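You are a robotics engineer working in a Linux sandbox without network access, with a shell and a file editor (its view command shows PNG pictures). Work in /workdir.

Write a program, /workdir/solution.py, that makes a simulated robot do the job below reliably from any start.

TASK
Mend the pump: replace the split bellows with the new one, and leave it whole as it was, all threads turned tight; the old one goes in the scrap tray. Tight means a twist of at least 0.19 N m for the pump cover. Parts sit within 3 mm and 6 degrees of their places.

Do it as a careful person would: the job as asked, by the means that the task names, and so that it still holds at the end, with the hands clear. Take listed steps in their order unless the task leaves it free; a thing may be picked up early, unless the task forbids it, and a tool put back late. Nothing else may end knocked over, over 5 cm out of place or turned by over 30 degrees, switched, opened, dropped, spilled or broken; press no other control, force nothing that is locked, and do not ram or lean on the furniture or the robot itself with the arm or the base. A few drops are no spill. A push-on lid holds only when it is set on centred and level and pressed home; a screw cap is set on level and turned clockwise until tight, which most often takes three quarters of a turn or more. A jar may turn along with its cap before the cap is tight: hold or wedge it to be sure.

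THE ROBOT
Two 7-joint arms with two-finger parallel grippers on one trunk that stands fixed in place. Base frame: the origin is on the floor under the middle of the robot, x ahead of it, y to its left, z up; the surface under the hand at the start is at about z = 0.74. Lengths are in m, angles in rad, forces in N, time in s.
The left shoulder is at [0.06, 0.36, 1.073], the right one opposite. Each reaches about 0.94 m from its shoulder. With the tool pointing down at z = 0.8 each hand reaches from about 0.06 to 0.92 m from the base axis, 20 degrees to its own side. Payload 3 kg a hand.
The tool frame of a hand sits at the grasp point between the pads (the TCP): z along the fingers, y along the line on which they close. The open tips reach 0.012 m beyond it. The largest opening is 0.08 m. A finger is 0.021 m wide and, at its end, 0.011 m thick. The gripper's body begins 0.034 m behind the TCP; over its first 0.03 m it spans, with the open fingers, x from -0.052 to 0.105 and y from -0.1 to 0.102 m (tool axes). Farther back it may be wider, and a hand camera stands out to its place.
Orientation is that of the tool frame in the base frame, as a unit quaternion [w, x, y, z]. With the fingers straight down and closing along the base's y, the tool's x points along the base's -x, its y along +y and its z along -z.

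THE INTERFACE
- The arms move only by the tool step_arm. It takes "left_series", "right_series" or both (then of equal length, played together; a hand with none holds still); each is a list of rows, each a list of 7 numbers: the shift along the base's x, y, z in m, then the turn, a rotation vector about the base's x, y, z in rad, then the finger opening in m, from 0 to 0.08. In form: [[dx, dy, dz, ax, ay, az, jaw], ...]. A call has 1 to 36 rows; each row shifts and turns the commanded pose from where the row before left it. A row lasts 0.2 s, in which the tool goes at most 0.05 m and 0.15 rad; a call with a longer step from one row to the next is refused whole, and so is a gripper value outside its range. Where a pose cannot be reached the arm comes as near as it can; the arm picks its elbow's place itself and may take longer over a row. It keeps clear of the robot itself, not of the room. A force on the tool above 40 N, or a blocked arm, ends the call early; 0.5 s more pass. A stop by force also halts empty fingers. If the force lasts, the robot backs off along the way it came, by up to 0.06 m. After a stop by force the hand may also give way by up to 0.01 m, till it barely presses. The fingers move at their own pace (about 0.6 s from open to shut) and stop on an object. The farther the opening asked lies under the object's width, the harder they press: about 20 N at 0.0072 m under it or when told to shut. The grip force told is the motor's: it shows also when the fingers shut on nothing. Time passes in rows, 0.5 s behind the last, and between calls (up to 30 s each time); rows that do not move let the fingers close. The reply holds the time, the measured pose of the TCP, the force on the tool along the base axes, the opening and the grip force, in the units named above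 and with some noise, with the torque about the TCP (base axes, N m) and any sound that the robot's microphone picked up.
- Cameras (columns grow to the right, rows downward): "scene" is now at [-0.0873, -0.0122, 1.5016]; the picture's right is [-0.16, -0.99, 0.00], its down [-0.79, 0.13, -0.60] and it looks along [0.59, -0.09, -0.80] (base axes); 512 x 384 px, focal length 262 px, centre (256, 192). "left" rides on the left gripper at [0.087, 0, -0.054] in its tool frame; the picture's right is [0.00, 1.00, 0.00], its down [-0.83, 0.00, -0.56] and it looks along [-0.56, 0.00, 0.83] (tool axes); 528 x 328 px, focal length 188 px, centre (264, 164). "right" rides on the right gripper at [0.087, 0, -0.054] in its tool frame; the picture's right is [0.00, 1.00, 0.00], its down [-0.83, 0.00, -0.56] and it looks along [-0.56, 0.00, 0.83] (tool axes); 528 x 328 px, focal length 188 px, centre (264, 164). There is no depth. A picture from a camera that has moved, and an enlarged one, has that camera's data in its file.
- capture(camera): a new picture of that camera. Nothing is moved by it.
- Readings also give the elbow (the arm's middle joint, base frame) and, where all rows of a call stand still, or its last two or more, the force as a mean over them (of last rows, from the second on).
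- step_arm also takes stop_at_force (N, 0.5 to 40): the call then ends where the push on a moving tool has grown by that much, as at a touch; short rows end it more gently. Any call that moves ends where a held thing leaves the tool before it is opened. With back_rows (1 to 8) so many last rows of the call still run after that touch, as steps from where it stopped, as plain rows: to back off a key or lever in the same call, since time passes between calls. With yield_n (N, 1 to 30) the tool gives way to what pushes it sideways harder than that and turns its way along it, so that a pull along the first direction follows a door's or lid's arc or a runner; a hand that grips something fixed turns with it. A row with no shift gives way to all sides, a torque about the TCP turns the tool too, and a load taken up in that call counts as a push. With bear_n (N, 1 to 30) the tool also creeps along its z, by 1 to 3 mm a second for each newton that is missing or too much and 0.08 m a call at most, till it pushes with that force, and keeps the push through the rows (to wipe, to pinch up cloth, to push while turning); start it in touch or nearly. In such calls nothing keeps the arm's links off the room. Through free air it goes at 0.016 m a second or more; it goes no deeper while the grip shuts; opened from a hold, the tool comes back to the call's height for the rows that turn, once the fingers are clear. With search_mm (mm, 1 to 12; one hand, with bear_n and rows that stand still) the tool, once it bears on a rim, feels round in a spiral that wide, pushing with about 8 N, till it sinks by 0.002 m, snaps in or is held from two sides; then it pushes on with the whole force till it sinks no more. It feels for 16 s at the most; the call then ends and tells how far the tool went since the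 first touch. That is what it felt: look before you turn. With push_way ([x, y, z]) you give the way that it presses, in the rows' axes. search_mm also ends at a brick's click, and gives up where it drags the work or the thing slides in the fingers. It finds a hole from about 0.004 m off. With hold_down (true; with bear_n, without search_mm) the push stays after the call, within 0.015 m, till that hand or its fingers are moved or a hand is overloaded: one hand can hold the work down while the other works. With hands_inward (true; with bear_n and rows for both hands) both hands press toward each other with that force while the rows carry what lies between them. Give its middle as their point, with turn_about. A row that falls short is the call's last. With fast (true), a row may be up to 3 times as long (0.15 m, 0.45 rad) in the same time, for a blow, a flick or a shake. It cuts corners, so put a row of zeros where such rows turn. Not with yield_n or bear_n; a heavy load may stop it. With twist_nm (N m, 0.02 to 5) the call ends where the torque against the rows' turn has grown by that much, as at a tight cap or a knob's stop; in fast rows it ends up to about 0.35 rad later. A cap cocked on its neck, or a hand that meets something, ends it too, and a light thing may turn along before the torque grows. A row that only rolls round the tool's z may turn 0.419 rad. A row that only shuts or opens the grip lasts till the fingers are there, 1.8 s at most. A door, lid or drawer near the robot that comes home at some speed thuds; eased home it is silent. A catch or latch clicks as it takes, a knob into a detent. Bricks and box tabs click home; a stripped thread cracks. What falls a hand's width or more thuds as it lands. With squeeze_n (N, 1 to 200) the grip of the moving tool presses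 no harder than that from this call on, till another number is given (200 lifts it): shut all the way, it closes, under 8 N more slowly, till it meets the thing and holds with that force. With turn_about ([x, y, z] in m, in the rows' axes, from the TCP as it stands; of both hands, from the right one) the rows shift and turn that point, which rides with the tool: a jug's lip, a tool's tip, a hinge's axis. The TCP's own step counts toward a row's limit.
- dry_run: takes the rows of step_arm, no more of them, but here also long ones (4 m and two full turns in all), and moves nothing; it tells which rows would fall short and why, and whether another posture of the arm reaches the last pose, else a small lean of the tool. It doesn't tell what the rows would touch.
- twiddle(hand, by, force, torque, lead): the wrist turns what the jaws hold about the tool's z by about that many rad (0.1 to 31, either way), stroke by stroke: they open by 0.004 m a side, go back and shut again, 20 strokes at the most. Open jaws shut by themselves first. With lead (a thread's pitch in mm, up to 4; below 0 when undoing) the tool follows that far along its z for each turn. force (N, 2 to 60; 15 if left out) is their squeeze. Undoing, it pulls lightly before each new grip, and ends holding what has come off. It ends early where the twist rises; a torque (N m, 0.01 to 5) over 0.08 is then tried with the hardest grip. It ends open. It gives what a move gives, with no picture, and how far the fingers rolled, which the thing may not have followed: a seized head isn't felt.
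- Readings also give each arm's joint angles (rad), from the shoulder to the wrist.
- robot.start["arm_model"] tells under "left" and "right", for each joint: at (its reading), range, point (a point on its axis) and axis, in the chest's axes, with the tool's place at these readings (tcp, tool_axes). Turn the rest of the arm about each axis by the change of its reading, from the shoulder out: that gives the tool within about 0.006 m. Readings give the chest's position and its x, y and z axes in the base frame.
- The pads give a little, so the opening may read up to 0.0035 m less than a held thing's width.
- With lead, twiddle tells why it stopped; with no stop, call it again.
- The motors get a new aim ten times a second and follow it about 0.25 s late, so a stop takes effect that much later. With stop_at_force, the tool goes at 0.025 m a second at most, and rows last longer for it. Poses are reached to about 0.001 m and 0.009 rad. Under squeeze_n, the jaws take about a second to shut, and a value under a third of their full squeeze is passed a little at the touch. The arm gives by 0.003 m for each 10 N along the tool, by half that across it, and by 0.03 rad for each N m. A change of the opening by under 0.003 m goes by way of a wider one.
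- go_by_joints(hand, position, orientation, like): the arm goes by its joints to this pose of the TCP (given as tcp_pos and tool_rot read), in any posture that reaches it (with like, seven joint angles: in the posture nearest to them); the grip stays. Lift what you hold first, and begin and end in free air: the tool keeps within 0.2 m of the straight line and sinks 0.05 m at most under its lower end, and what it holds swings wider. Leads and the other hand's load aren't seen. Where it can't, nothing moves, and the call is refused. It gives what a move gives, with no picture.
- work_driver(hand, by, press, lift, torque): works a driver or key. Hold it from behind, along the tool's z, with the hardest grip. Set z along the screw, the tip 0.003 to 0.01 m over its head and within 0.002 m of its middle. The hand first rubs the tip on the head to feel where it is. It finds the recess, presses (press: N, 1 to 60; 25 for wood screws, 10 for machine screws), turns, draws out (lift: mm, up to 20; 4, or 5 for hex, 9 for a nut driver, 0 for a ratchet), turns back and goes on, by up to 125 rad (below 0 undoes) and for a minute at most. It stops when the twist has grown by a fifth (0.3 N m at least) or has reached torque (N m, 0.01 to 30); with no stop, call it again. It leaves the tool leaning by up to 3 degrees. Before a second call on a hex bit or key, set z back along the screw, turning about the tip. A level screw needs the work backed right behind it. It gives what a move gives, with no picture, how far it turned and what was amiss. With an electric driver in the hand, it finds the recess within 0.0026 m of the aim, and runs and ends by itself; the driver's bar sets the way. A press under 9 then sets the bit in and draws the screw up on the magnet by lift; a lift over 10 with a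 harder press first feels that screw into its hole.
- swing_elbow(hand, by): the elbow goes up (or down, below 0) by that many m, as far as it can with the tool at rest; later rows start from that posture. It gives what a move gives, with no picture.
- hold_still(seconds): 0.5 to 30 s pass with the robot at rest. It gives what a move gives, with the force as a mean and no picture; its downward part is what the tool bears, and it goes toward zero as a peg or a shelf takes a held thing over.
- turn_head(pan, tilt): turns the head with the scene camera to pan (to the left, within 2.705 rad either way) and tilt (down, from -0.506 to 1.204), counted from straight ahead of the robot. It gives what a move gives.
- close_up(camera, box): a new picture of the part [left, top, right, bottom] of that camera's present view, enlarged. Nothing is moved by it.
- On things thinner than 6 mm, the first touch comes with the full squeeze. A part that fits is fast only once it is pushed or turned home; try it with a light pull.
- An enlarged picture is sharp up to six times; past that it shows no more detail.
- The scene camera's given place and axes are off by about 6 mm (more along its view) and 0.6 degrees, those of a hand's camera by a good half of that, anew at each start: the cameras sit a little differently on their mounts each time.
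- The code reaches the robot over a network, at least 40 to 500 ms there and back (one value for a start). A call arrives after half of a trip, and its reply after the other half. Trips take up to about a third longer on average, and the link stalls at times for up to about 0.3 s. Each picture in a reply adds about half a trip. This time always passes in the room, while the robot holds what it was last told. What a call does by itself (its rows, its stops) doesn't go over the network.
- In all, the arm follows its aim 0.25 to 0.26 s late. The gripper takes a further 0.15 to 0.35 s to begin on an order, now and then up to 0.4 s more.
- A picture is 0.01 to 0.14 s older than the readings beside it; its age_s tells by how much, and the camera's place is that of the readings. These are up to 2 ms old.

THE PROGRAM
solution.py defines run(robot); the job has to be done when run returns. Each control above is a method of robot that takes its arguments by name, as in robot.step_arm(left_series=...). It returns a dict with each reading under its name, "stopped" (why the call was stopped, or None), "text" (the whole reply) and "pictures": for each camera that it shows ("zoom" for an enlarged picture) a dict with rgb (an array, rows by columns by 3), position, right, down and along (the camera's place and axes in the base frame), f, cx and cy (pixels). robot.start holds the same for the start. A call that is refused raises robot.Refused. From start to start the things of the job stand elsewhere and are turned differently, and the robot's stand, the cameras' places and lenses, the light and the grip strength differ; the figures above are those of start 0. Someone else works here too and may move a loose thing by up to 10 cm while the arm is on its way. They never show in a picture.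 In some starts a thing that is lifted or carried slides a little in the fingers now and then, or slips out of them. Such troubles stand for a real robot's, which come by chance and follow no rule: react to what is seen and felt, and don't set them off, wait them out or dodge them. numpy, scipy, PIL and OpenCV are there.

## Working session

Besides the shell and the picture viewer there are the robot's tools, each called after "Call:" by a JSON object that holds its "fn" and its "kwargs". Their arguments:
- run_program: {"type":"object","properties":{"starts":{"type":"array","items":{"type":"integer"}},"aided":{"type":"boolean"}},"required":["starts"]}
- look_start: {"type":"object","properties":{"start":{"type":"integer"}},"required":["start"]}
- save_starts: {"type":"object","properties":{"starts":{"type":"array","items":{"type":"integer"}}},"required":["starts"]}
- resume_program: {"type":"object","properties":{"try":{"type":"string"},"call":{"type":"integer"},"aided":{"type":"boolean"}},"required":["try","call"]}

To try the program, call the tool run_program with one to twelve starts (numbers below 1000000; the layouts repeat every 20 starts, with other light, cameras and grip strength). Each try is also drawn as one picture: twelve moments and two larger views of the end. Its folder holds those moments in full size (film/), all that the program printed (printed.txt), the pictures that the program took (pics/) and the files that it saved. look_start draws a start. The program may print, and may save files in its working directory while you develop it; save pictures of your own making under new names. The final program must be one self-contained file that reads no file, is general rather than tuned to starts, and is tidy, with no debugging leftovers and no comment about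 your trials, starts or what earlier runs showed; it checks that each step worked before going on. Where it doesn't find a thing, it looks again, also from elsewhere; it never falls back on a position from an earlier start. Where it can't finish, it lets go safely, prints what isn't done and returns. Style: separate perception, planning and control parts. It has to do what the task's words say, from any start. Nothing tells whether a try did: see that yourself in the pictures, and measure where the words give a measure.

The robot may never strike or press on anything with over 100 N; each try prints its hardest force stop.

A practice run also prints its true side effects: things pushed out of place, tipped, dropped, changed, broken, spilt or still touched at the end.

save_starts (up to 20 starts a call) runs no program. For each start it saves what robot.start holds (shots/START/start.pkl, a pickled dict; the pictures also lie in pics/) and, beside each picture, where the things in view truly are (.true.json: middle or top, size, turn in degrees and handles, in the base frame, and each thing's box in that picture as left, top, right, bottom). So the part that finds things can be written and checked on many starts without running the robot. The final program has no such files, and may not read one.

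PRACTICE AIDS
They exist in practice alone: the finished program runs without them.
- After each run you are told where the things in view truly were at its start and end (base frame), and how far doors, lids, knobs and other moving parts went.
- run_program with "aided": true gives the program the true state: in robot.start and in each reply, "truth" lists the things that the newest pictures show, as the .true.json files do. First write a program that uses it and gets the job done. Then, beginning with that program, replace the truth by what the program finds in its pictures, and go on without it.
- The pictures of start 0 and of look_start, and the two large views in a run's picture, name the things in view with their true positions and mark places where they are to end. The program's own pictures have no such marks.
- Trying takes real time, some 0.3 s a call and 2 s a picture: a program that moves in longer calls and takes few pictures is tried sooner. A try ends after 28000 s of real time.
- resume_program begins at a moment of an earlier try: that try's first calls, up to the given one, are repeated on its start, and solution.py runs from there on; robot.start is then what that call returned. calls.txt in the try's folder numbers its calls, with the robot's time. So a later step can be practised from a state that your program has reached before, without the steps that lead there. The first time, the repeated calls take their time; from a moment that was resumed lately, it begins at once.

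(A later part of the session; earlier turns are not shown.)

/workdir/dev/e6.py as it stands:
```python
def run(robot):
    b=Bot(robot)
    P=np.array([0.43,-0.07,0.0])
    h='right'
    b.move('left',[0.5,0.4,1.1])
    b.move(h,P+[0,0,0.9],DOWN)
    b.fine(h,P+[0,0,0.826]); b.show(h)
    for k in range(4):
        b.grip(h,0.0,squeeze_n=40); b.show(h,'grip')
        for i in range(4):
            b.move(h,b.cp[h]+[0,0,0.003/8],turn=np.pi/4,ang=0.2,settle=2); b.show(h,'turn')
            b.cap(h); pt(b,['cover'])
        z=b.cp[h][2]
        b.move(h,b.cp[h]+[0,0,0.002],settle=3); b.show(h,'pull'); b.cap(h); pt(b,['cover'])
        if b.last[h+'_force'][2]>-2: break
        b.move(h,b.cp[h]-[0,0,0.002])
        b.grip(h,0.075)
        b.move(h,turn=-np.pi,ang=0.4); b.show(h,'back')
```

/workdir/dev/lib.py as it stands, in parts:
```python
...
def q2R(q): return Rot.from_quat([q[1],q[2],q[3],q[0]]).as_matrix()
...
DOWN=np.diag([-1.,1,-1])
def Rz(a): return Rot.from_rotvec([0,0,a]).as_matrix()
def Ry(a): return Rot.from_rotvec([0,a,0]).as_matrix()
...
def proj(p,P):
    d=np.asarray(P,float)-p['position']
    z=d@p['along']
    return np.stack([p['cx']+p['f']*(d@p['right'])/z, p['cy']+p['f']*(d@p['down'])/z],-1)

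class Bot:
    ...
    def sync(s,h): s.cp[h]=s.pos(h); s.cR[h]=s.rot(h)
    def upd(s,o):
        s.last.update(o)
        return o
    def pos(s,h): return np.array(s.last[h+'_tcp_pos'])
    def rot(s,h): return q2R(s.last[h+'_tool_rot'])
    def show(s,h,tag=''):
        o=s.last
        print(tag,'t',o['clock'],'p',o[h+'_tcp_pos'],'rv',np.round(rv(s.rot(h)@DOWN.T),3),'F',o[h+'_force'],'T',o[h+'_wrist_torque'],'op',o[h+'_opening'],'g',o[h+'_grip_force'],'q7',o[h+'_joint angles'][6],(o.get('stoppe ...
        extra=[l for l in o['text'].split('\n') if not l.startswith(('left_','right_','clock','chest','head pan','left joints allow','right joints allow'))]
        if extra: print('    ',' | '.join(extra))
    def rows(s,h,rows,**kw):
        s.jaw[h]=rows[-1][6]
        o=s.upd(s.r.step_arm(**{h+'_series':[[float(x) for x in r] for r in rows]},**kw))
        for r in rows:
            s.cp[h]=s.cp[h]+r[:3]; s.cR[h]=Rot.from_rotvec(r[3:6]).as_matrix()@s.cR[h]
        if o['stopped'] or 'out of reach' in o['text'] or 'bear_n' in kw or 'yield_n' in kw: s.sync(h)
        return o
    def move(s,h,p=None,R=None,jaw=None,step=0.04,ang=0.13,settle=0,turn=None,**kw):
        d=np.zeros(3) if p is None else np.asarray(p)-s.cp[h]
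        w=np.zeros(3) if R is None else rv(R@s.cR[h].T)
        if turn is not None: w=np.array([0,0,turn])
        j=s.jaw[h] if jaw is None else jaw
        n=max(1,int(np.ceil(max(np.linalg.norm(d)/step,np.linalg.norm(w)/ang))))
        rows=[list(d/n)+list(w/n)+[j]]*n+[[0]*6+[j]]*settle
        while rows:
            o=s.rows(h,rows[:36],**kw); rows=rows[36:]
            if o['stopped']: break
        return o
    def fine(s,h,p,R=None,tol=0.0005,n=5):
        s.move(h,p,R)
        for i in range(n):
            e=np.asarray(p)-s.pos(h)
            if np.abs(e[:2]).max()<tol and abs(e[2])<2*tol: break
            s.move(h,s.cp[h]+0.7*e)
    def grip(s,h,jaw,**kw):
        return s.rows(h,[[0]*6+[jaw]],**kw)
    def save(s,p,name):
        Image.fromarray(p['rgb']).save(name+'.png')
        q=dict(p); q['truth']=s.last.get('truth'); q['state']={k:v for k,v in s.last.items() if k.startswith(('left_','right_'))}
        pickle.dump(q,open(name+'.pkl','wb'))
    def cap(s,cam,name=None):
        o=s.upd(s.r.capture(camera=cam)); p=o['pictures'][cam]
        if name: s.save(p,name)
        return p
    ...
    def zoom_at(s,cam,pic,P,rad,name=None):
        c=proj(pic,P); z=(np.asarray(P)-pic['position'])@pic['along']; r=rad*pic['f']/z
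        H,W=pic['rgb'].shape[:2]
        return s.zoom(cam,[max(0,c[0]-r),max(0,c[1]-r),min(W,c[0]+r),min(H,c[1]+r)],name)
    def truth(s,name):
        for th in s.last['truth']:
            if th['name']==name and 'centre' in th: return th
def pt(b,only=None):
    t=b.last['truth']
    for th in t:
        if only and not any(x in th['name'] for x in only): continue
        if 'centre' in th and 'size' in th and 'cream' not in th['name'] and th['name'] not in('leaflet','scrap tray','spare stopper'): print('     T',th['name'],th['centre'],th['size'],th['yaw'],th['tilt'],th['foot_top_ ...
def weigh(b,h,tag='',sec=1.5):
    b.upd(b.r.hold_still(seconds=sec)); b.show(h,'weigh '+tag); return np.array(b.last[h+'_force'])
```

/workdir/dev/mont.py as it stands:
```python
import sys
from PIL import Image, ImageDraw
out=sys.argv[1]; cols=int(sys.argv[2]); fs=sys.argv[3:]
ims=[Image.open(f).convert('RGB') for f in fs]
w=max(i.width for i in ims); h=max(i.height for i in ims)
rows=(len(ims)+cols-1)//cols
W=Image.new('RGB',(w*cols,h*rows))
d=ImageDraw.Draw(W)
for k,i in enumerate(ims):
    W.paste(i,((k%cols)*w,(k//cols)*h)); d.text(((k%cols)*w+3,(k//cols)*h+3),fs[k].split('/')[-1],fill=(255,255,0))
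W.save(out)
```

```bash
cd /workdir/runs/011_start2; cat printed.txt | grep -v '^     stopped in' | cut -c1-170 | head -75
```

```text
grip new bellows t 211.4 p [0.5838, 0.1657, 0.7866] rv [0.    0.    0.004] F [-0.7, 0.6, 0.8] T [0.0, 0.01, 0.0] op 0.0311 g 7.4 q7 0.38 
     T new bellows [0.433, -0.069, 0.866] [0.088, 0.088, 0.046] 28.0 0 [0.843, 0.889]
     T new bellows [0.432, -0.07, 0.793] [0.088, 0.088, 0.046] 31.0 0 [0.77, 0.816]
down, want 0.8015 t 222.8 p [0.4328, -0.0709, 0.8013] rv [0.    0.    0.004] F [-0.1, 0.2, 0.4] T [-0.03, -0.01, 0.0] op 0.0309 g 6.3 q7 -0.093 stopped in row 10 (r
     T new bellows [0.433, -0.071, 0.778] [0.088, 0.088, 0.046] 31.0 0 [0.755, 0.801]
     T pump lid housing [0.421, -0.07, 0.779] [0.12, 0.168, 0.058] -90.0 0 [0.75, 0.808]
     T new bellows [0.433, -0.07, 0.778] [0.088, 0.088, 0.046] 31.0 0 [0.755, 0.801]
grip pressure plate t 238.7 p [0.3887, -0.4097, 0.7581] rv [-0.006  0.    -0.002] F [-0.7, 0.4, 0.3] T [0.01, 0.02, -0.04] op 0.0454 g 10.8 q7 -1.141 
     T pressure plate [0.428, -0.067, 0.88] [0.092, 0.09, 0.014] -90.0 0 [0.873, 0.887]
     T pressure plate [0.432, -0.07, 0.811] [0.092, 0.09, 0.014] -90.0 0 [0.804, 0.819]
down, want 0.8025 t 251.7 p [0.4321, -0.0713, 0.8029] rv [-0.002  0.    -0.004] F [-0.9, -0.1, 0.0] T [0.05, 0.01, 0.0] op 0.0454 g 10.6 q7 -0.099 stopped in row 12 (r
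     T pressure plate [0.433, -0.071, 0.792] [0.092, 0.09, 0.014] -90.0 0 [0.785, 0.799]
     T pump lid housing [0.421, -0.07, 0.779] [0.12, 0.168, 0.058] -90.0 0 [0.75, 0.808]
     T pressure plate [0.433, -0.071, 0.792] [0.092, 0.09, 0.014] -90.0 0 [0.785, 0.799]
grip vent valve t 267.1 p [0.339, -0.3305, 0.7677] rv [0.004 0.002 0.004] F [0.5, 0.0, 0.8] T [-0.04, -0.01, -0.01] op 0.0068 g 18.9 q7 -0.998 
     T vent valve [0.431, -0.071, 0.875] [0.024, 0.024, 0.029] -90.0 0 [0.86, 0.89]
     T vent valve [0.431, -0.07, 0.819] [0.024, 0.024, 0.029] -90.0 0 [0.805, 0.834]
down, want 0.8210 t 277.3 p [0.4308, -0.0694, 0.8207] rv [0.004 0.002 0.004] F [-0.2, 0.0, 0.9] T [-0.01, -0.01, 0.0] op 0.0068 g 19.1 q7 -0.14 stopped in row 8 (ri
     T vent valve [0.431, -0.069, 0.807] [0.024, 0.024, 0.029] -90.0 0 [0.793, 0.822]
     T pump lid housing [0.421, -0.07, 0.779] [0.12, 0.168, 0.058] -90.0 0 [0.75, 0.808]
     T vent valve [0.431, -0.069, 0.807] [0.024, 0.024, 0.029] -90.0 0 [0.793, 0.822]
grip valve spring t 291.6 p [0.34, -0.2724, 0.7585] rv [ 0.    -0.002 -0.004] F [-0.4, 0.2, 0.2] T [0.04, 0.02, -0.01] op 0.013 g 9.9 q7 -0.812 
     T valve spring [0.431, -0.069, 0.88] [0.014, 0.013, 0.02] -75.0 0 [0.87, 0.89]
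     T valve spring [0.432, -0.07, 0.837] [0.014, 0.013, 0.02] -75.0 0 [0.827, 0.847]
down, want 0.8230 t 302.6 p [0.4325, -0.0679, 0.8224] rv [ 0.    -0.002 -0.004] F [-0.2, -0.1, 0.0] T [0.0, -0.02, 0.04] op 0.013 g 9.6 q7 -0.093 stopped in row 13 (r
     T valve spring [0.433, -0.068, 0.814] [0.014, 0.013, 0.02] -75.0 0 [0.804, 0.824]
     T pump lid housing [0.421, -0.07, 0.779] [0.12, 0.168, 0.058] -90.0 0 [0.75, 0.808]
     T valve spring [0.433, -0.068, 0.814] [0.014, 0.013, 0.02] -75.0 0 [0.804, 0.824]
grip pump button t 312.7 p [0.4012, -0.268, 0.7597] rv [-0.004  0.     0.002] F [0.6, 0.3, 0.2] T [0.01, 0.0, 0.01] op 0.0435 g 10.0 q7 -0.738 
     T pump button [0.429, -0.07, 0.881] [0.052, 0.051, 0.024] -90.0 0 [0.869, 0.893]
     T pump button [0.431, -0.07, 0.84] [0.052, 0.051, 0.024] -90.0 0 [0.828, 0.852]
down, want 0.8260 t 322.4 p [0.4314, -0.0707, 0.8374] rv [-0.004 -0.002  0.002] F [-0.2, 0.7, 0.2] T [0.04, 0.03, 0.03] op 0.0435 g 10.5 q7 -0.04 stopped in row 9 (ri
     T pump button [0.431, -0.07, 0.83] [0.052, 0.051, 0.024] -90.0 0 [0.818, 0.842]
     T pump lid housing [0.421, -0.07, 0.779] [0.12, 0.168, 0.058] -90.0 0 [0.75, 0.808]
     T pump button [0.431, -0.07, 0.818] [0.052, 0.051, 0.024] -90.0 0 [0.806, 0.83]
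grip pump cover t 339.8 p [0.4996, -0.3703, 0.7646] rv [0.002 0.    0.002] F [0.6, 0.2, 3.5] T [0.17, 0.06, -0.02] op 0.0563 g 27.4 q7 -0.84 
     T pump cover [0.431, -0.069, 0.882] [0.12, 0.12, 0.026] -100.0 0 [0.868, 0.895]
     T pump cover [0.431, -0.07, 0.848] [0.12, 0.12, 0.026] -100.0 0 [0.834, 0.861]
down, want 0.8315 t 350.6 p [0.4301, -0.0706, 0.8305] rv [0.    0.    0.002] F [-0.3, -0.2, 0.8] T [-0.01, 0.02, -0.01] op 0.0562 g 27.6 q7 -0.03 stopped in row 16 (r
     T pump cover [0.43, -0.071, 0.819] [0.12, 0.12, 0.026] -100.0 0 [0.806, 0.833]
     T pump lid housing [0.42, -0.071, 0.779] [0.12, 0.168, 0.058] -90.0 0 [0.75, 0.808]
back t 354.5 p [0.4294, -0.0711, 0.831] rv [ 3.000e-03  3.000e-03 -3.128e+00] F [0.3, 0.4, -0.8] T [-0.02, 0.02, -0.04] op 0.0751 g 0.1 q7 -2.831 
grip t 356.2 p [0.4297, -0.0711, 0.831] rv [0.    0.    3.142] F [0.0, -0.7, 3.0] T [0.1, 0.01, -0.02] op 0.0564 g 40.1 q7 -2.817 
turn t 358.5 p [0.4296, -0.0704, 0.8307] rv [0.    0.    2.356] F [-0.1, -0.5, 3.1] T [-0.01, -0.03, -0.03] op 0.0564 g 40.3 q7 -2.121 
     T pump cover [0.43, -0.071, 0.819] [0.12, 0.12, 0.026] -144.0 0 [0.806, 0.832]
     T pump lid housing [0.42, -0.07, 0.779] [0.12, 0.168, 0.058] -91.0 0 [0.75, 0.808]
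turn t 361.0 p [0.4296, -0.0706, 0.8302] rv [0.    0.    1.571] F [-1.2, -0.6, 3.7] T [-0.01, -0.01, 0.04] op 0.0564 g 41.3 q7 -1.433 
     T pump cover [0.43, -0.071, 0.818] [0.12, 0.12, 0.026] 171.0 0 [0.805, 0.832]
     T pump lid housing [0.42, -0.071, 0.779] [0.12, 0.168, 0.058] -91.0 0 [0.75, 0.808]
turn t 363.5 p [0.4299, -0.0707, 0.8293] rv [0.    0.    0.784] F [-0.3, -0.8, 4.1] T [-0.01, 0.02, -0.02] op 0.0564 g 40.4 q7 -0.738 
     T pump cover [0.43, -0.071, 0.818] [0.12, 0.12, 0.026] 126.0 0 [0.805, 0.831]
     T pump lid housing [0.42, -0.071, 0.779] [0.12, 0.168, 0.058] -91.0 0 [0.75, 0.808]
turn t 366.0 p [0.4294, -0.0709, 0.8288] rv [0.    0.    0.002] F [-0.4, -0.6, 6.4] T [-0.03, 0.03, 0.0] op 0.0564 g 41.3 q7 -0.04 
     T pump cover [0.429, -0.071, 0.817] [0.12, 0.12, 0.026] 81.0 0 [0.804, 0.831]
     T pump lid housing [0.419, -0.071, 0.779] [0.12, 0.168, 0.058] -91.0 0 [0.75, 0.808]
back t 370.2 p [0.4301, -0.0702, 0.8305] rv [-0.    -0.    -3.132] F [-0.8, -1.6, 9.7] T [-0.05, 0.05, 0.03] op 0.0752 g 0.4 q7 -2.824 
grip t 372.0 p [0.4304, -0.0697, 0.8306] rv [ 3.000e-03 -0.000e+00 -3.132e+00] F [-1.7, 0.1, 8.2] T [-0.07, 0.03, 0.01] op 0.0562 g 41.5 q7 -2.822 
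turn t 374.3 p [0.4306, -0.0693, 0.8298] rv [-0.005  0.003  2.364] F [0.6, -0.2, 13.8] T [-0.1, 0.08, 0.02] op 0.0562 g 40.1 q7 -2.126 
     T pump cover [0.431, -0.07, 0.819] [0.12, 0.12, 0.026] -150.0 0 [0.805, 0.832]
     T pump lid housing [0.421, -0.07, 0.779] [0.12, 0.168, 0.058] -90.0 0 [0.75, 0.808]
turn t 376.8 p [0.4305, -0.07, 0.8294] rv [-0.002  0.002  1.576] F [-0.6, 2.0, 7.6] T [-0.07, 0.04, -0.01] op 0.0562 g 41.2 q7 -1.435 
     T pump cover [0.43, -0.071, 0.818] [0.12, 0.12, 0.026] 165.0 0 [0.805, 0.831]
     T pump lid housing [0.42, -0.071, 0.779] [0.12, 0.168, 0.058] -91.0 0 [0.75, 0.808]
turn t 379.3 p [0.431, -0.0704, 0.8289] rv [0.    0.    0.792] F [1.5, 0.2, 13.1] T [-0.05, 0.08, -0.02] op 0.0562 g 40.8 q7 -0.759 
     T pump cover [0.43, -0.071, 0.818] [0.12, 0.12, 0.026] 120.0 0 [0.804, 0.831]
     T pump lid housing [0.42, -0.071, 0.779] [0.12, 0.168, 0.058] -91.0 0 [0.75, 0.808]
turn t 381.8 p [0.431, -0.071, 0.8285] rv [ 0.002 -0.002  0.008] F [-0.6, 1.2, 14.0] T [-0.07, 0.1, -0.03] op 0.0562 g 41.2 q7 -0.058 
     T pump cover [0.43, -0.071, 0.817] [0.12, 0.12, 0.026] 75.0 0 [0.804, 0.83]
     T pump lid housing [0.42, -0.071, 0.779] [0.12, 0.168, 0.058] -91.0 0 [0.75, 0.808]
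back t 386.0 p [0.4303, -0.0708, 0.8302] rv [ 3.00e-03 -0.00e+00 -3.13e+00] F [-5.6, -3.5, 17.7] T [-0.11, 0.07, 0.07] op 0.075 g 0.2 q7 -2.836 
grip t 387.2 p [0.4304, -0.0709, 0.8305] rv [ 3.000e-03 -3.000e-03 -3.134e+00] F [-0.3, 0.0, -1.2] T [0.03, -0.03, 0.02] op 0.0646 g 0.2 q7 -2.829 stopped in row 1 (ri
     stops so far: 1, the hardest at 40 N | stopped in row 1 (right hand): the force on the tool passed its limit at 40 N (the readings are from after the stop); the comm
turn t 389.4 p [0.4305, -0.0703, 0.8301] rv [0.003 0.    2.366] F [-1.3, 2.1, -0.3] T [0.0, 0.05, 0.02] op 0.056 g 40.6 q7 -2.155 
     stops so far: 1, the hardest at 40 N
     T pump cover [0.431, -0.071, 0.819] [0.12, 0.12, 0.026] -145.0 0 [0.805, 0.832]
```

```bash
cd /workdir; cat > dev/ortho.py <<'EOF'
import sys; sys.path.insert(0,'/workdir/dev')
from lib import *
def ortho(p,c,half,res,z):
    n=int(2*half/res)
    a=(np.arange(n)-n/2)*res
    X,Y=np.meshgrid(c[0]-a,c[1]-a,indexing='ij')
    uv=proj(p,np.stack([X,Y,np.full_like(X,z)],-1)).astype(np.float32)
    return cv2.remap(p['rgb'],uv[...,0]-0.5,uv[...,1]-0.5,cv2.INTER_LINEAR)
if __name__=='__main__':
    ims=[]
    for i in (2,4,13,15,16,17):
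        s=pickle.load(open(f'shots/{i}/start.pkl','rb'))
        t=[t for t in json.load(open(f'shots/{i}/pics/000_scene.true.json'))['things'] if t['name']=='pump cover'][0]
        im=ortho(s['pictures']['scene'],t['centre'],0.55,0.002,0.74)[75:400].copy()
        for k in range(-5,6):
            cv2.line(im,(275+50*k,0),(275+50*k,550),(255,0,255) if k==0 else (90,90,255),1); cv2.line(im,(0,200+50*k),(550,200+50*k),(255,0,255) if k==0 else (90,90,255),1)
        ims.append(im)
    Image.fromarray(np.vstack([np.hstack(ims[:3]),np.hstack(ims[3:])])).save('m1.png')
EOF
python3 dev/ortho.py
```

```text
(no output)
```

View /workdir/m1.png

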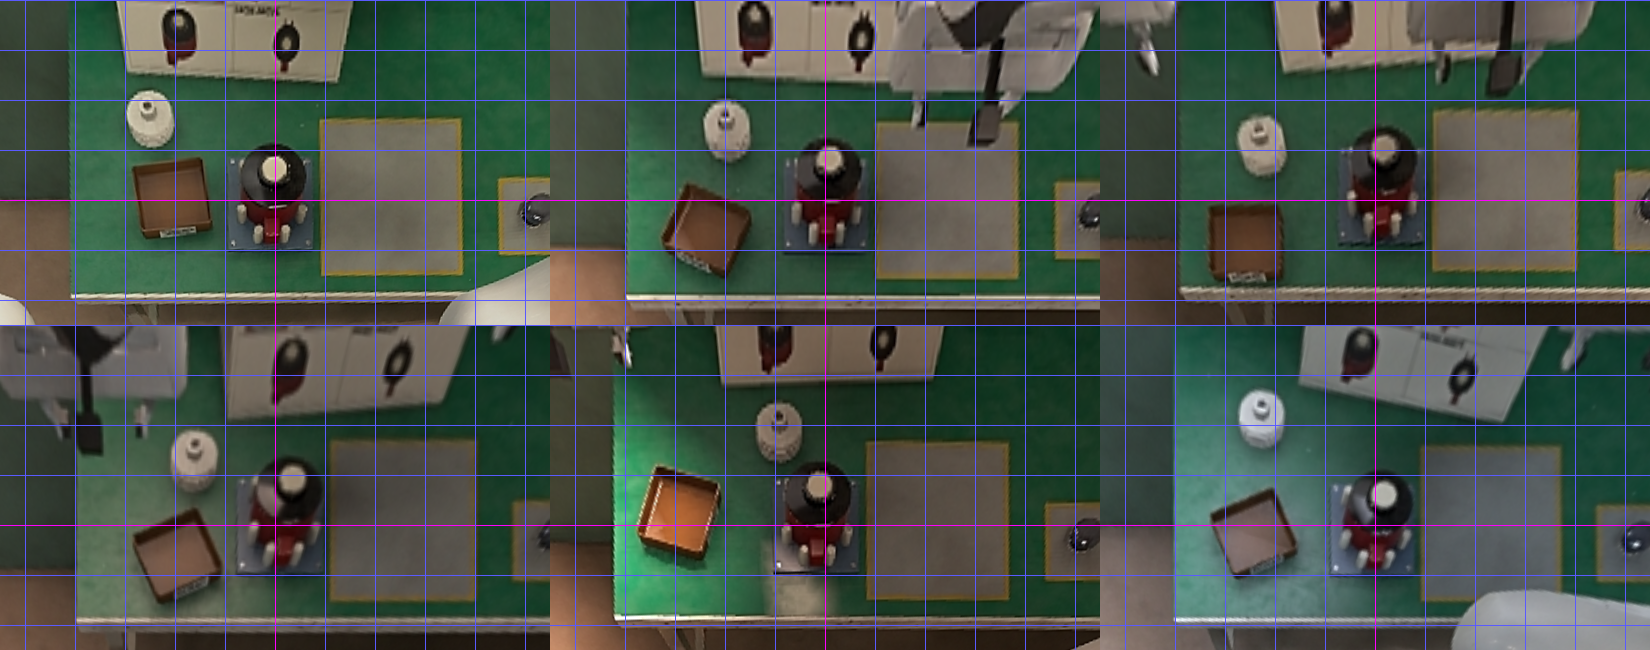

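```bash
cd /workdir; df -h . | tail -1; python3 - <<'EOF'
import re
s=open('dev/lib.py').read()
s=s.replace("""        if o['stopped'] or 'out of reach' in o['text'] or 'bear_n' in kw or 'yield_n' in kw: s.sync(h)""","""        if o['stopped'] and "on the row's line" in o['text'] and abs(rows[0][2])>0 and not any(rows[0][3:6]) and abs(rows[0][0])+abs(rows[0][1])<1e-9: s.cp[h][2]=s.pos(h)[2]
        elif o['stopped'] or 'out of reach' in o['text'] or 'bear_n' in kw or 'yield_n' in kw: s.sync(h)""")
s=s.replace("q=dict(p); q['truth']","q=dict(p); q.pop('rgb'); q['truth']")
open('dev/lib.py','w').write(s)
EOF
cat > dev/a1.py <<'EOF'
PARTS={ # height, grip dz, opening, squeeze, top in pump, entry length, view radius, park
 'pump cover':(0.0265,0.001,0.08,25,0.8325,0.026,0.066,(0.075,-0.305)),
 'pump button':(0.024,-0.004,0.066,12,0.830,0.019,0.034,(0.10,-0.195)),
 'valve spring':(0.020,-0.001,0.035,8,0.824,0.019,0.018,(-0.07,-0.195)),
 'vent valve':(0.029,-0.002,0.03,10,0.822,0.009,0.022,(0.01,-0.195)),
 'pressure plate':(0.014,0.003,0.065,12,0.799,0.017,0.052,(-0.065,-0.31)),
 'split bellows':(0.046,0.0,0.055,12,0.801,0.012,0.056,None),
 'new bellows':(0.046,0.0,0.055,12,0.801,0.012,0.056,None)}
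class Lost(Exception): pass
def run(robot):
    b=Bot(robot); cnt=[0]; known={}
    def note():
        for th in b.last['truth']:
            if 'centre' in th and 'size' in th: known[th['name']]=th
    def shot(h,tag,P,rad,full=False):
        cnt[0]+=1
        p=b.cap(h,'%03d_%s_full'%(cnt[0],tag) if full else None); note()
        b.zoom_at(h,p,P,rad,'%03d_%s'%(cnt[0],tag))
    def short(n): return n.split()[0] if 'bellows' in n else n.split()[1]
    note()
    P=np.array(known['pump cover']['centre']); P[2]=0
    park={'left':[0.42,0.48,1.05],'right':[0.42,-0.5,1.05]}
    for h in park: b.move(h,park[h],DOWN)
    b.upd(robot.turn_head(pan=float(np.arctan2(P[1],P[0])),tilt=0.9))
    shot('scene','survey',P+[0,0,0.75],0.33,True)
    h='right'
    def calib(h,z):
        for k,(d,R) in enumerate([((0,0,0.13),DOWN),((0.075,0,0.06),Ry(0.5)@DOWN),((0,0,0.06),DOWN),((0,0,0.06),Rz(1.5)@DOWN),((0,0,0.06),Rz(3.0)@DOWN)]):
            b.move(h,P+d+[0,0,z],R,ang=0.14); shot(h,'cal%s%d'%(h,k),P+[0,0,z-0.02],0.075,k==0)
        b.move(h,turn=-3.0,ang=0.4)
    calib(h,0.83)
    def inhand(h,name,tag,ref=None):
        H,dz,op,sq,zt,ent,rad,_=PARTS[name]
        shot(h,'held_'+short(name),b.pos(h)-[0,0,dz+H/2],rad)
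        t=b.truth(name)
        if t is None or np.linalg.norm(np.array(t['centre'])-b.pos(h)+[0,0,dz+H/2])>0.02:
            print('LOST',name,tag,t,b.pos(h),b.last[h+'_opening']); raise Lost()
        d=np.array(t['centre'])-b.pos(h)+[0,0,dz+H/2]
        if np.abs(d).max()>0.0016 or t['tilt']>1: print('SLID',name,tag,np.round(d,4),t['tilt'],b.last[h+'_opening'])
        return d
    def mv(h,name,p,**kw):
        o=b.move(h,p,**kw)
        if o['stopped'] or 'sound' in o['text'] or 'reach' in o['text']: b.show(h,'EVENT '+name)
        return o
    def find(h,name):
        H,dz,op,sq,zt,ent,rad,_=PARTS[name]
        for i in range(3):
            c=np.array(known[name]['centre']) if name in known else P+[0,0,zt-H/2]
            b.move(h,[c[0],c[1],max(b.cp[h][2],0.86)],DOWN,jaw=op)
            b.move(h,[c[0],c[1],c[2]+H/2+0.06],DOWN,jaw=op)
            shot(h,'find_'+short(name),c,rad,True)
            c2=np.array(known[name]['centre'])
            if np.linalg.norm(c2-c)<0.006: return known[name]
            print('MOVED',name,c,c2)
    def pick(h,name):
        H,dz,op,sq,zt,ent,rad,_=PARTS[name]
        t=find(h,name); c=t['centre']; top=t['foot_top_z'][1]
        b.fine(h,[c[0],c[1],top+dz],tol=0.0006,n=3)
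        b.grip(h,0.0,squeeze_n=sq)
    def carry(h,name,dst,ztop):
        H,dz,op,sq,zt,ent,rad,_=PARTS[name]
        zc=(0.837 if name=='pump cover' else 0.83 if name in('pump button','valve spring') else 0.816)+H+dz
        p=b.cp[h].copy(); p[2]=zc
        mv(h,name,p,step=0.015); inhand(h,name,'lift')
        mv(h,name,[dst[0],dst[1],zc],step=0.03); 
        return inhand(h,name,'carry')
    def setdown(h,name,dst,z0=0.74):
        H,dz,op,sq,zt,ent,rad,_=PARTS[name]
        carry(h,name,dst,z0+H)
        mv(h,name,[dst[0],dst[1],z0+H+dz+0.012],step=0.02); inhand(h,name,'low')
        b.move(h,b.cp[h]-[0,0,0.018],step=0.002,stop_at_force=2)
        e=b.pos(h)[2]-z0-H-dz
        if abs(e)>0.0015: print('TOUCH',name,round(e,4))
        b.grip(h,op); b.move(h,b.cp[h]+[0,0,0.06]); shot(h,'parked_'+short(name),[dst[0],dst[1],z0+H/2],rad)
        b.move(h,[dst[0],dst[1],0.88])
    def insert(h,name,on):
        H,dz,op,sq,zt,ent,rad,_=PARTS[name]
        pick(h,name)
        Q=np.array(known[on]['centre'])+([0.01,0,0] if 'hous' in on else 0)
        d=carry(h,name,Q,zt)
        b.fine(h,[Q[0]-d[0],Q[1]-d[1],zt+dz+ent+0.002-d[2]],n=4)
        p0=b.pos(h)
        b.move(h,b.cp[h]-[0,0,ent+0.005],step=0.002,stop_at_force=3)
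        e=b.pos(h)[2]-zt-dz+d[2]
        print('insert',name,'short by',round(e,4),'drift',np.round(b.pos(h)-p0,4)[:2])
        b.grip(h,op); b.move(h,[Q[0],Q[1],zt+0.06]); shot(h,'in_'+short(name),[Q[0],Q[1],zt-H/2],max(rad,0.03)); pt(b,[name])
    try:
        b.move(h,P+[0,0,0.85],DOWN); b.fine(h,P+[0,0,0.8285],n=3)
        for k in range(3):
            b.grip(h,0.0,squeeze_n=30)
            o=b.move(h,b.cp[h]+[0,0,0.002 if k<2 else 0.001],turn=np.pi,ang=0.3)
            if o['stopped']: b.show(h,'EVENT unscrew')
            b.grip(h,0.075)
            b.move(h,turn=-np.pi,ang=0.4)
        for name in ['pump cover','pump button','valve spring','vent valve','pressure plate']:
            pick(h,name); setdown(h,name,P[:2]+PARTS[name][7])
        T=np.array(known['scrap tray']['centre'])
        b.move(h,[T[0],T[1],0.88]); shot(h,'tray',T,0.11,True)
        T2=np.array(known['scrap tray']['centre'])
        if np.linalg.norm(T2-T)>0.005: print('MOVED tray',T,T2)
        pick(h,'split bellows'); setdown(h,'split bellows',T2,0.744)
        b.move(h,P+[0,0,0.88]); shot(h,'empty',P+[0,0,0.79],0.07,True)
        N=np.array(known['new bellows']['centre'])
        if np.hypot(N[0]-0.06,N[1]+0.36)>0.77:
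            b.move(h,park[h]); h='left'; b.move(h,P+[0,0,0.95]); calib(h,0.82)
        insert(h,'new bellows','pump lid housing')
        if h=='left': b.move(h,b.cp[h]+[0,0,0.05]); b.move(h,park[h]); h='right'; b.move(h,P+[0,-0.2,0.9])
        insert(h,'pressure plate','new bellows')
        insert(h,'vent valve','new bellows')
        insert(h,'valve spring','vent valve')
        insert(h,'pump button','valve spring')
        insert(h,'pump cover','pump lid housing')
        c=np.array(known['pump cover']['centre']); z=0.8335
        b.move(h,[c[0],c[1],0.85])
        for k in range(4):
            b.move(h,turn=np.pi,ang=0.4); b.fine(h,[c[0],c[1],z],n=3)
            b.grip(h,0.0,squeeze_n=40)
            y0=b.rot(h)
            o=b.move(h,b.cp[h]-[0,0,0.002],turn=-np.pi,ang=0.1,twist_nm=0.3); b.show(h,'turn')
            z-=0.002
            if o['stopped']: weigh(b,h); break
            b.grip(h,0.08); b.move(h,b.cp[h]+[0,0,0.002])
        b.grip(h,0.08); b.move(h,P+[0,0,0.89]); shot(h,'done',P+[0,0,0.81],0.07); pt(b,['cover','hous','button'])
    except Lost:
        b.show(h,'lost'); p=b.pos(h); b.grip(h,0.08)
        b.move(h,[p[0],p[1],0.93]); shot(h,'lost',[p[0],p[1],0.76],0.15,True); pt(b)
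EOF
cat dev/lib.py dev/a1.py > solution.py
```

```text
/dev/vda        252G  1.6G   80G   2% /
```

Call:
{"fn": "run_program", "kwargs": {"starts": [1,16], "aided": true}}

```text
start 1: the program ran to its end; ended at 252 s after 171 calls; force stops 0; side effects: none; picture: runs/012_start1/film.png
truly, at the start (base frame, m): new bellows middle [0.704, 0.146, 0.763], turned -143.0 degrees; pump button middle [0.58, -0.02, 0.818], turned -90.0 degrees; pump cover middle [0.58, -0.02, 0.814], turned -90.0 degrees; scrap tray top [0.484, 0.154, 0.744], turned -84.0 degrees; pump lid housing middle [0.57, -0.02, 0.779], turned -90.0 degrees; scrap tray middle [0.484, 0.154, 0.755], turned -84.0 degrees; leaflet middle [0.926, -0.002, 0.873], turned -84.0 degrees
truly, at the end (base frame, m): new bellows middle [0.704, 0.146, 0.763], turned -143.0 degrees; pressure plate middle [0.516, -0.331, 0.752], turned -90.0 degrees; vent valve middle [0.59, -0.216, 0.754], turned -89.0 degrees; valve spring middle [0.51, -0.215, 0.75], turned -74.0 degrees; pump button middle [0.681, -0.215, 0.752], turned -89.0 degrees; pump cover middle [0.594, -0.4, 0.753], turned 90.0 degrees; split bellows middle [0.586, -0.028, 0.781], turned -86.0 degrees; scrap tray top [0.484, 0.154, 0.744], turned -84.0 degrees; pump lid housing middle [0.57, -0.019, 0.779], turned -88.0 degrees; scrap tray middle [0.484, 0.154, 0.755], turned -84.0 degrees; leaflet middle [0.926, -0.002, 0.873], turned -84.0 degrees
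truly, parts that move: cream spares box left inner wall turns from 90 (shut) to 0 (open) degrees: 0 at the start, 0 to 0 on the way, 0 at the end; cream spares box left wall top turns from 90 (shut) to 0 (open) degrees: 0 at the start, 0 to 0 on the way, 0 at the end; cream spares box left front ear turns from 90 (shut) to 0 (open) degrees: -0 at the start, -0 to -0 on the way, -0 at the end; cream spares box left outer wall turns from 90 (shut) to 0 (open) degrees: -0 at the start, -0 to -0 on the way, -0 at the end; cream spares box left back ear turns from 90 (shut) to 0 (open) degrees: 0 at the start, 0 to 0 on the way, 0 at the end; cream spares box left lid wing turns from 90 (shut) to 0 (open) degrees: 0 at the start, 0 to 0 on the way, 0 at the end
TOUCH pressure plate 0.006
SLID split bellows lift [-0.0006 -0.0001 -0.0095] 1 0.0312
EVENT split bellows t 245.3 p [0.5555, 0.0256, 0.861] rv [ 0.006  0.004 -0.002] F [0.0, 1.0, 0.6] T [-0.11, -0.01, 0.0] op 0.0166 g 0.0 q7 0.789 stopped in row 4 (ri
     stopped in row 4 (right hand): the held thing left the tool; the commanded pose is now the measured one
LOST split bellows carry {'name': 'split bellows', 'centre': [0.586, -0.028, 0.781], 'size': [0.088, 0.088, 0.046], 'yaw': -86.0, 'tilt': 4, 'foot_top_z': [0.754, 0.808]} [0.5555 0.0256 0.861 ] 0.0166
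lost t 245.3 p [0.5555, 0.0256, 0.861] rv [ 0.006  0.004 -0.002] F [0.0, 1.0, 0.6] T [-0.11, -0.01, 0.0] op 0.0166 g 0.0 q7 0.789 
     1.75 times; it has an f, cx and cy of its own
     T new bellows [0.704, 0.146, 0.763] [0.088, 0.088, 0.046] -143.0 0 [0.74, 0.786]
     T pressure plate [0.516, -0.331, 0.752] [0.092, 0.09, 0.014] -90.0 6 [0.738, 0.765]
     T vent valve [0.59, -0.216, 0.754] [0.024, 0.024, 0.029] -89.0 0 [0.74, 0.769]
     T valve spring [0.51, -0.215, 0.75] [0.014, 0.013, 0.02] -74.0 0 [0.74, 0.76]
     T pump button [0.681, -0.215, 0.752] [0.052, 0.051, 0.024] -89.0 0 [0.74, 0.764]
     T pump cover [0.594, -0.4, 0.753] [0.12, 0.12, 0.026] 90.0 0 [0.74, 0.766]
     T split bellows [0.586, -0.028, 0.781] [0.088, 0.088, 0.046] -86.0 4 [0.754, 0.808]
     T pump lid housing [0.57, -0.019, 0.779] [0.12, 0.168, 0.058] -88.0 0 [0.75, 0.808]

start 16: the program ran to its end; ended at 427 s after 348 calls; force stops 0; side effects: none; picture: runs/012_start16/film.png
truly, at the start (base frame, m): new bellows middle [0.698, 0.002, 0.763], turned -79.0 degrees; pump button middle [0.53, -0.07, 0.818], turned -90.0 degrees; pump cover middle [0.53, -0.07, 0.814], turned -90.0 degrees; scrap tray top [0.537, 0.195, 0.744], turned -16.0 degrees; scrap tray middle [0.537, 0.195, 0.755], turned -16.0 degrees; pump lid housing middle [0.52, -0.07, 0.779], turned -90.0 degrees; leaflet middle [0.908, -0.091, 0.873], turned -88.0 degrees
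truly, at the end (base frame, m): new bellows middle [0.531, -0.07, 0.778], turned -78.0 degrees; pump button middle [0.53, -0.069, 0.818], turned -91.0 degrees; pump cover middle [0.529, -0.07, 0.814], turned 7.0 degrees; split bellows middle [0.538, 0.193, 0.767], turned -90.0 degrees; scrap tray top [0.537, 0.195, 0.744], turned -16.0 degrees; pump lid housing middle [0.519, -0.07, 0.779], turned -89.0 degrees; scrap tray middle [0.537, 0.195, 0.755], turned -16.0 degrees; leaflet middle [0.908, -0.091, 0.873], turned -88.0 degrees
truly, parts that move: cream spares box left inner wall turns from 90 (shut) to 0 (open) degrees: 0 at the start, 0 to 0 on the way, 0 at the end; cream spares box left wall top turns from 90 (shut) to 0 (open) degrees: 0 at the start, 0 to 0 on the way, 0 at the end; cream spares box left front ear turns from 90 (shut) to 0 (open) degrees: -0 at the start, -0 to -0 on the way, -0 at the end; cream spares box left outer wall turns from 90 (shut) to 0 (open) degrees: -0 at the start, -0 to -0 on the way, -0 at the end; cream spares box left back ear turns from 90 (shut) to 0 (open) degrees: 0 at the start, 0 to 0 on the way, 0 at the end; cream spares box left lid wing turns from 90 (shut) to 0 (open) degrees: 0 at the start, 0 to 0 on the way, 0 at the end
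SLID vent valve carry [ 0.0017 -0.0003  0.0005] 0 0.007
insert new bellows short by 0.0004 drift [0.0002 0.    ]
     T new bellows [0.528, -0.07, 0.778] [0.088, 0.088, 0.046] -79.0 0 [0.755, 0.801]
insert pressure plate short by -0.0 drift [0.0011 0.0006]
     T pressure plate [0.53, -0.071, 0.792] [0.092, 0.09, 0.014] -90.0 0 [0.785, 0.799]
insert vent valve short by -0.0002 drift [0.0007 0.0004]
     T vent valve [0.53, -0.071, 0.807] [0.024, 0.024, 0.029] -90.0 0 [0.793, 0.822]
insert valve spring short by -0.0 drift [0.0003 0.0007]
     T valve spring [0.53, -0.071, 0.814] [0.014, 0.013, 0.02] -91.0 0 [0.804, 0.824]
insert pump button short by 0.0005 drift [-0.0008  0.0004]
     T pump button [0.529, -0.071, 0.818] [0.052, 0.051, 0.024] -91.0 0 [0.806, 0.83]
insert pump cover short by -0.0002 drift [0.0004 0.0001]
     T pump cover [0.529, -0.07, 0.819] [0.12, 0.12, 0.026] 90.0 0 [0.806, 0.833]
turn t 390.2 p [0.5299, -0.0705, 0.8318] rv [-0.004  0.    -0.004] F [0.2, -0.8, 4.4] T [-0.03, 0.05, -0.04] op 0.0568 g 39.9 q7 0.616 
turn t 408.0 p [0.5291, -0.0696, 0.83] rv [ 0.002 -0.004  0.   ] F [0.0, -0.6, 4.8] T [-0.01, 0.01, 0.02] op 0.0568 g 40.1 q7 0.609 
turn t 421.9 p [0.5289, -0.0699, 0.8284] rv [0.002 0.002 1.697] F [-0.8, 1.0, 0.4] T [0.02, -0.02, -0.03] op 0.0567 g 40.0 q7 -0.908 stopped in row 16 (r
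     stopped in row 16 (right hand): the torque grew by the amount asked; the commanded pose is now the measured one
weigh  t 424.2 p [0.5291, -0.0702, 0.8284] rv [0.002 0.002 1.697] F [-0.6, 0.9, -0.7] T [0.02, 0.0, -0.06] op 0.0567 g 40.1 q7 -0.908 
     T pump button [0.53, -0.069, 0.818] [0.052, 0.051, 0.024] -91.0 0 [0.806, 0.83]
     T pump cover [0.529, -0.07, 0.814] [0.12, 0.12, 0.026] 7.0 0 [0.801, 0.828]
     T pump lid housing [0.519, -0.07, 0.779] [0.12, 0.168, 0.058] -89.0 0 [0.75, 0.808]
```

```bash
cd /workdir/runs/012_start1; head -5 printed.txt | cut -c1-200; python3 - <<'EOF'
import pickle,glob
prev={}
for f in sorted(glob.glob('*.pkl')):
    p=pickle.load(open(f,'rb'))
    for t in p['truth']:
        if t['name']=='pump cover':
            if t['centre']!=prev.get('c'): print(f,t['centre'],t['yaw'],p['state']['right_tcp_pos'])
            prev['c']=t['centre']
EOF
ls *.png | tr '\n' ' '; python3 ../../dev/mont.py ../../m2.png 3 *held_plate.png *parked_plate.png *find_split.png *held_split.png *lost*.png
```

```text
TOUCH pressure plate 0.006
SLID split bellows lift [-0.0006 -0.0001 -0.0095] 1 0.0312
EVENT split bellows t 245.3 p [0.5555, 0.0256, 0.861] rv [ 0.006  0.004 -0.002] F [0.0, 1.0, 0.6] T [-0.11, -0.01, 0.0] op 0.0166 g 0.0 q7 0.789 stopped in row 4 (ri
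     stopped in row 4 (right hand): the held thing left the tool; the commanded pose is now the measured one
LOST split bellows carry {'name': 'split bellows', 'centre': [0.586, -0.028, 0.781], 'size': [0.088, 0.088, 0.046], 'yaw': -86.0, 'tilt': 4, 'foot_top_z': [0.754, 0.808]} [0.5555 0.0256 0.861 ] 0.0166
001_survey.pkl [0.58, -0.02, 0.814] -90.0 [0.4218, -0.501, 1.0495]
007_find_cover.pkl [0.579, -0.02, 0.819] 89.0 [0.5813, -0.0218, 0.889]
008_held_cover.pkl [0.578, -0.018, 0.853] 89.0 [0.5778, -0.0186, 0.8663]
009_held_cover.pkl [0.653, -0.326, 0.853] 89.0 [0.6537, -0.3262, 0.8666]
010_held_cover.pkl [0.654, -0.326, 0.767] 89.0 [0.654, -0.3254, 0.78]
011_parked_cover.pkl [0.655, -0.326, 0.753] 89.0 [0.6553, -0.3246, 0.8267]
016_parked_button.pkl [0.593, -0.4, 0.753] 89.0 [0.6799, -0.2147, 0.8202]
031_parked_plate.pkl [0.594, -0.4, 0.753] 90.0 [0.5157, -0.3315, 0.824]
001_survey.png 001_survey_full.png 002_calright0.png 002_calright0_full.png 003_calright1.png 004_calright2.png 005_calright3.png 006_calright4.png 007_find_cover.png 007_find_cover_full.png 008_held_cover.png 009_held_cover.png 010_held_cover.png 011_parked_cover.png 012_find_button.png 012_find_button_full.png 013_held_button.png 014_held_button.png 015_held_button.png 016_parked_button.png 017_find_spring.png 017_find_spring_full.png 018_held_spring.png 019_held_spring.png 020_held_spring.png 021_parked_spring.png 022_find_valve.png 022_find_valve_full.png 023_held_valve.png 024_held_valve.png 025_held_valve.png 026_parked_valve.png 027_find_plate.png 027_find_plate_full.png 028_held_plate.png 029_held_plate.png 030_held_plate.png 031_parked_plate.png 032_tray.png 032_tray_full.png 033_find_split.png 033_find_split_full.png 034_held_split.png 035_held_split.png 036_lost.png 036_lost_full.png film.png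 
```

View /workdir/m2.png

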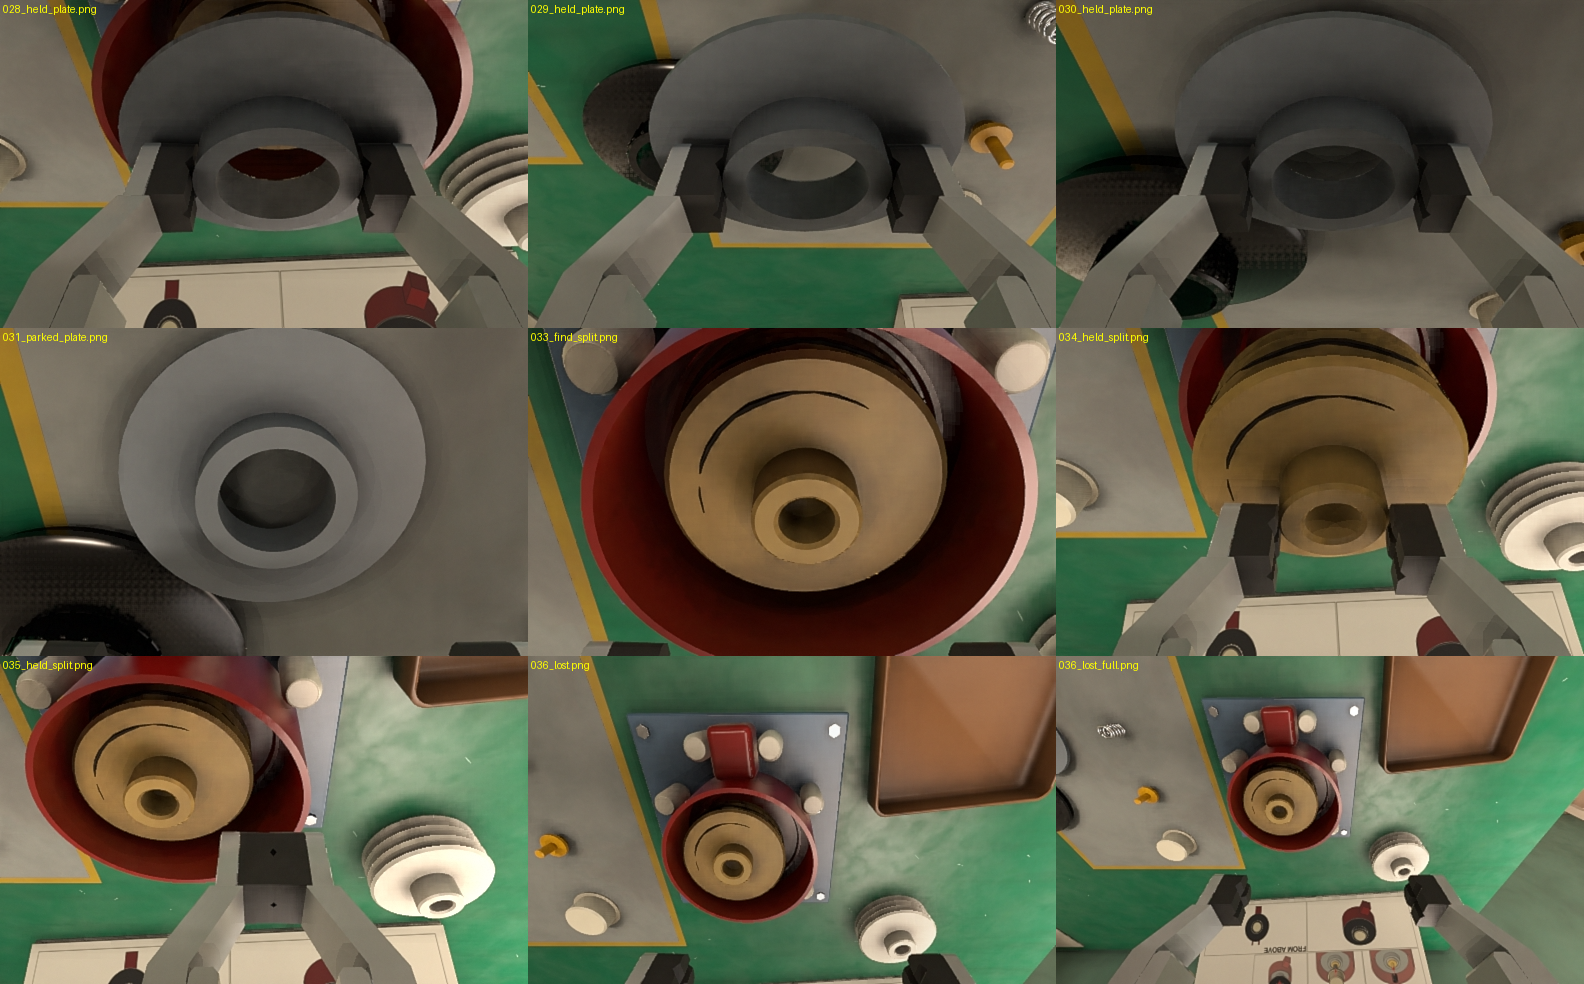

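```bash
cd /workdir; python3 - <<'EOF'
s=open('dev/a1.py').read()
s=s.replace("""        p=b.cap(h,'%03d_%s_full'%(cnt[0],tag) if full else None); note()
        b.zoom_at(h,p,P,rad,'%03d_%s'%(cnt[0],tag))""","""        if full or h=='scene': p=b.cap(h,'%03d_%s_full'%(cnt[0],tag)); note()
        else:
            p0=robot.start['pictures'][h]; R0=q2R(robot.start[h+'_tool_rot']); A=b.rot(h)@R0.T
            p=dict(p0); p['position']=b.pos(h)+A@(p0['position']-robot.start[h+'_tcp_pos'])
            for k in('right','down','along'): p[k]=A@p0[k]
        b.zoom_at(h,p,P,rad,'%03d_%s'%(cnt[0],tag)); note()""")
s=s.replace("shot(h,'find_'+short(name),c,rad,True)","shot(h,'find_'+short(name),c,rad,i>0 or name in('pump cover','new bellows','valve spring') and c[2]<0.77)\n            if b.truth(name) is None: b.cap(h); note()")
s=s.replace("else 0.816)+H+dz","else 0.816)+H+dz+0.008")
s=s.replace("mv(h,name,[dst[0],dst[1],z0+H+dz+0.012],step=0.02); inhand(h,name,'low')\n        b.move(h,b.cp[h]-[0,0,0.018]","mv(h,name,[dst[0],dst[1],z0+H+dz+0.014],step=0.02)\n        b.move(h,b.cp[h]-[0,0,0.02]")
s=s.replace("pick(h,name); setdown(h,name,P[:2]+PARTS[name][7])","retry(h,lambda:(pick(h,name),setdown(h,name,spot(name))),name)")
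s=s.replace("pick(h,'split bellows'); setdown(h,'split bellows',T2,0.744)","retry(h,lambda:(pick(h,'split bellows'), setdown(h,'split bellows',T2,0.744)),'split bellows')")
import re
s=re.sub(r"        insert\(h,('[a-z ]+'),('[a-z ]+')\)",r"        retry(h,lambda:insert(h,\1,\2),\1)",s)
s=s.replace("    try:\n        b.move(h,P+[0,0,0.85],DOWN)","""    def spot(name):
        want=P[:2]+PARTS[name][7]; best=None
        for dx in np.arange(-0.12,0.121,0.01):
            for dy in np.arange(-0.33,-0.19,0.01):
                q=P[:2]+[dx,dy]
                gap=min([np.linalg.norm(q-known[n]['centre'][:2])-PARTS[n][6]-max(0.035,PARTS[name][6]) for n in PARTS if n!=name and n in known])
                cost=np.linalg.norm(q-want)+10*max(0,-gap)
                if best is None or cost<best[0]: best=(cost,q)
        return best[1]
    def retry(h,f,name):
        for i in range(4):
            try: return f()
            except Lost:
                p=b.pos(h); b.grip(h,0.08)
                b.move(h,[p[0],p[1],0.93]); shot(h,'lost',[p[0],p[1],0.76],0.15,True); pt(b,[name])
                if known[name]['tilt']>10: raise
    try:
        b.move(h,P+[0,0,0.85],DOWN)""")
s=s.replace("""        b.show(h,'lost'); p=b.pos(h); b.grip(h,0.08)
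        b.move(h,[p[0],p[1],0.93]); shot(h,'lost',[p[0],p[1],0.76],0.15,True); pt(b)""","        print('GAVE UP')")
s=s.replace("""        print('insert',name,'short by'""","""        if abs(e)>0.001: print('insert',name,'short by'""").replace("max(rad,0.03)); pt(b,[name])","max(rad,0.03))")
s=s.replace("ang=0.1,twist_nm=0.3); b.show(h,'turn')","ang=0.1,twist_nm=0.3)").replace("if o['stopped']: weigh(b,h); break","if o['stopped']: break").replace("pt(b,['cover','hous','button'])","pt(b,['cover'])")
s=s.replace("""            if 'centre' in th and 'size' in th: known[th['name']]=th""","""            if 'centre' in th and 'size' in th:
                n=th['name']
                if n in known and n!=cur[0] and np.linalg.norm(np.subtract(known[n]['centre'],th['centre']))>0.008: print('SHIFTED',n,known[n]['centre'],th['centre'],'by shot',cnt[0])
                known[n]=th""").replace("cnt=[0];","cnt=[0]; cur=['pump cover'];").replace("        t=find(h,name);","        t=find(h,name); cur[0]=name;")
s=s.replace("if np.abs(d).max()>0.0016 or","if np.abs(d).max()>0.002 or")
s=s.replace("b.show(h,'EVENT '+name)","print('EVENT',name,b.pos(h),b.last['clock'],[l[:90] for l in o['text'].split('\\n') if l.startswith(('stopped','sound','heard')) or 'reach' in l])")
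open('dev/a1.py','w').write(s)
EOF
cat dev/lib.py dev/a1.py > solution.py; python3 -m py_compile solution.py
```

```text
(no output)
```

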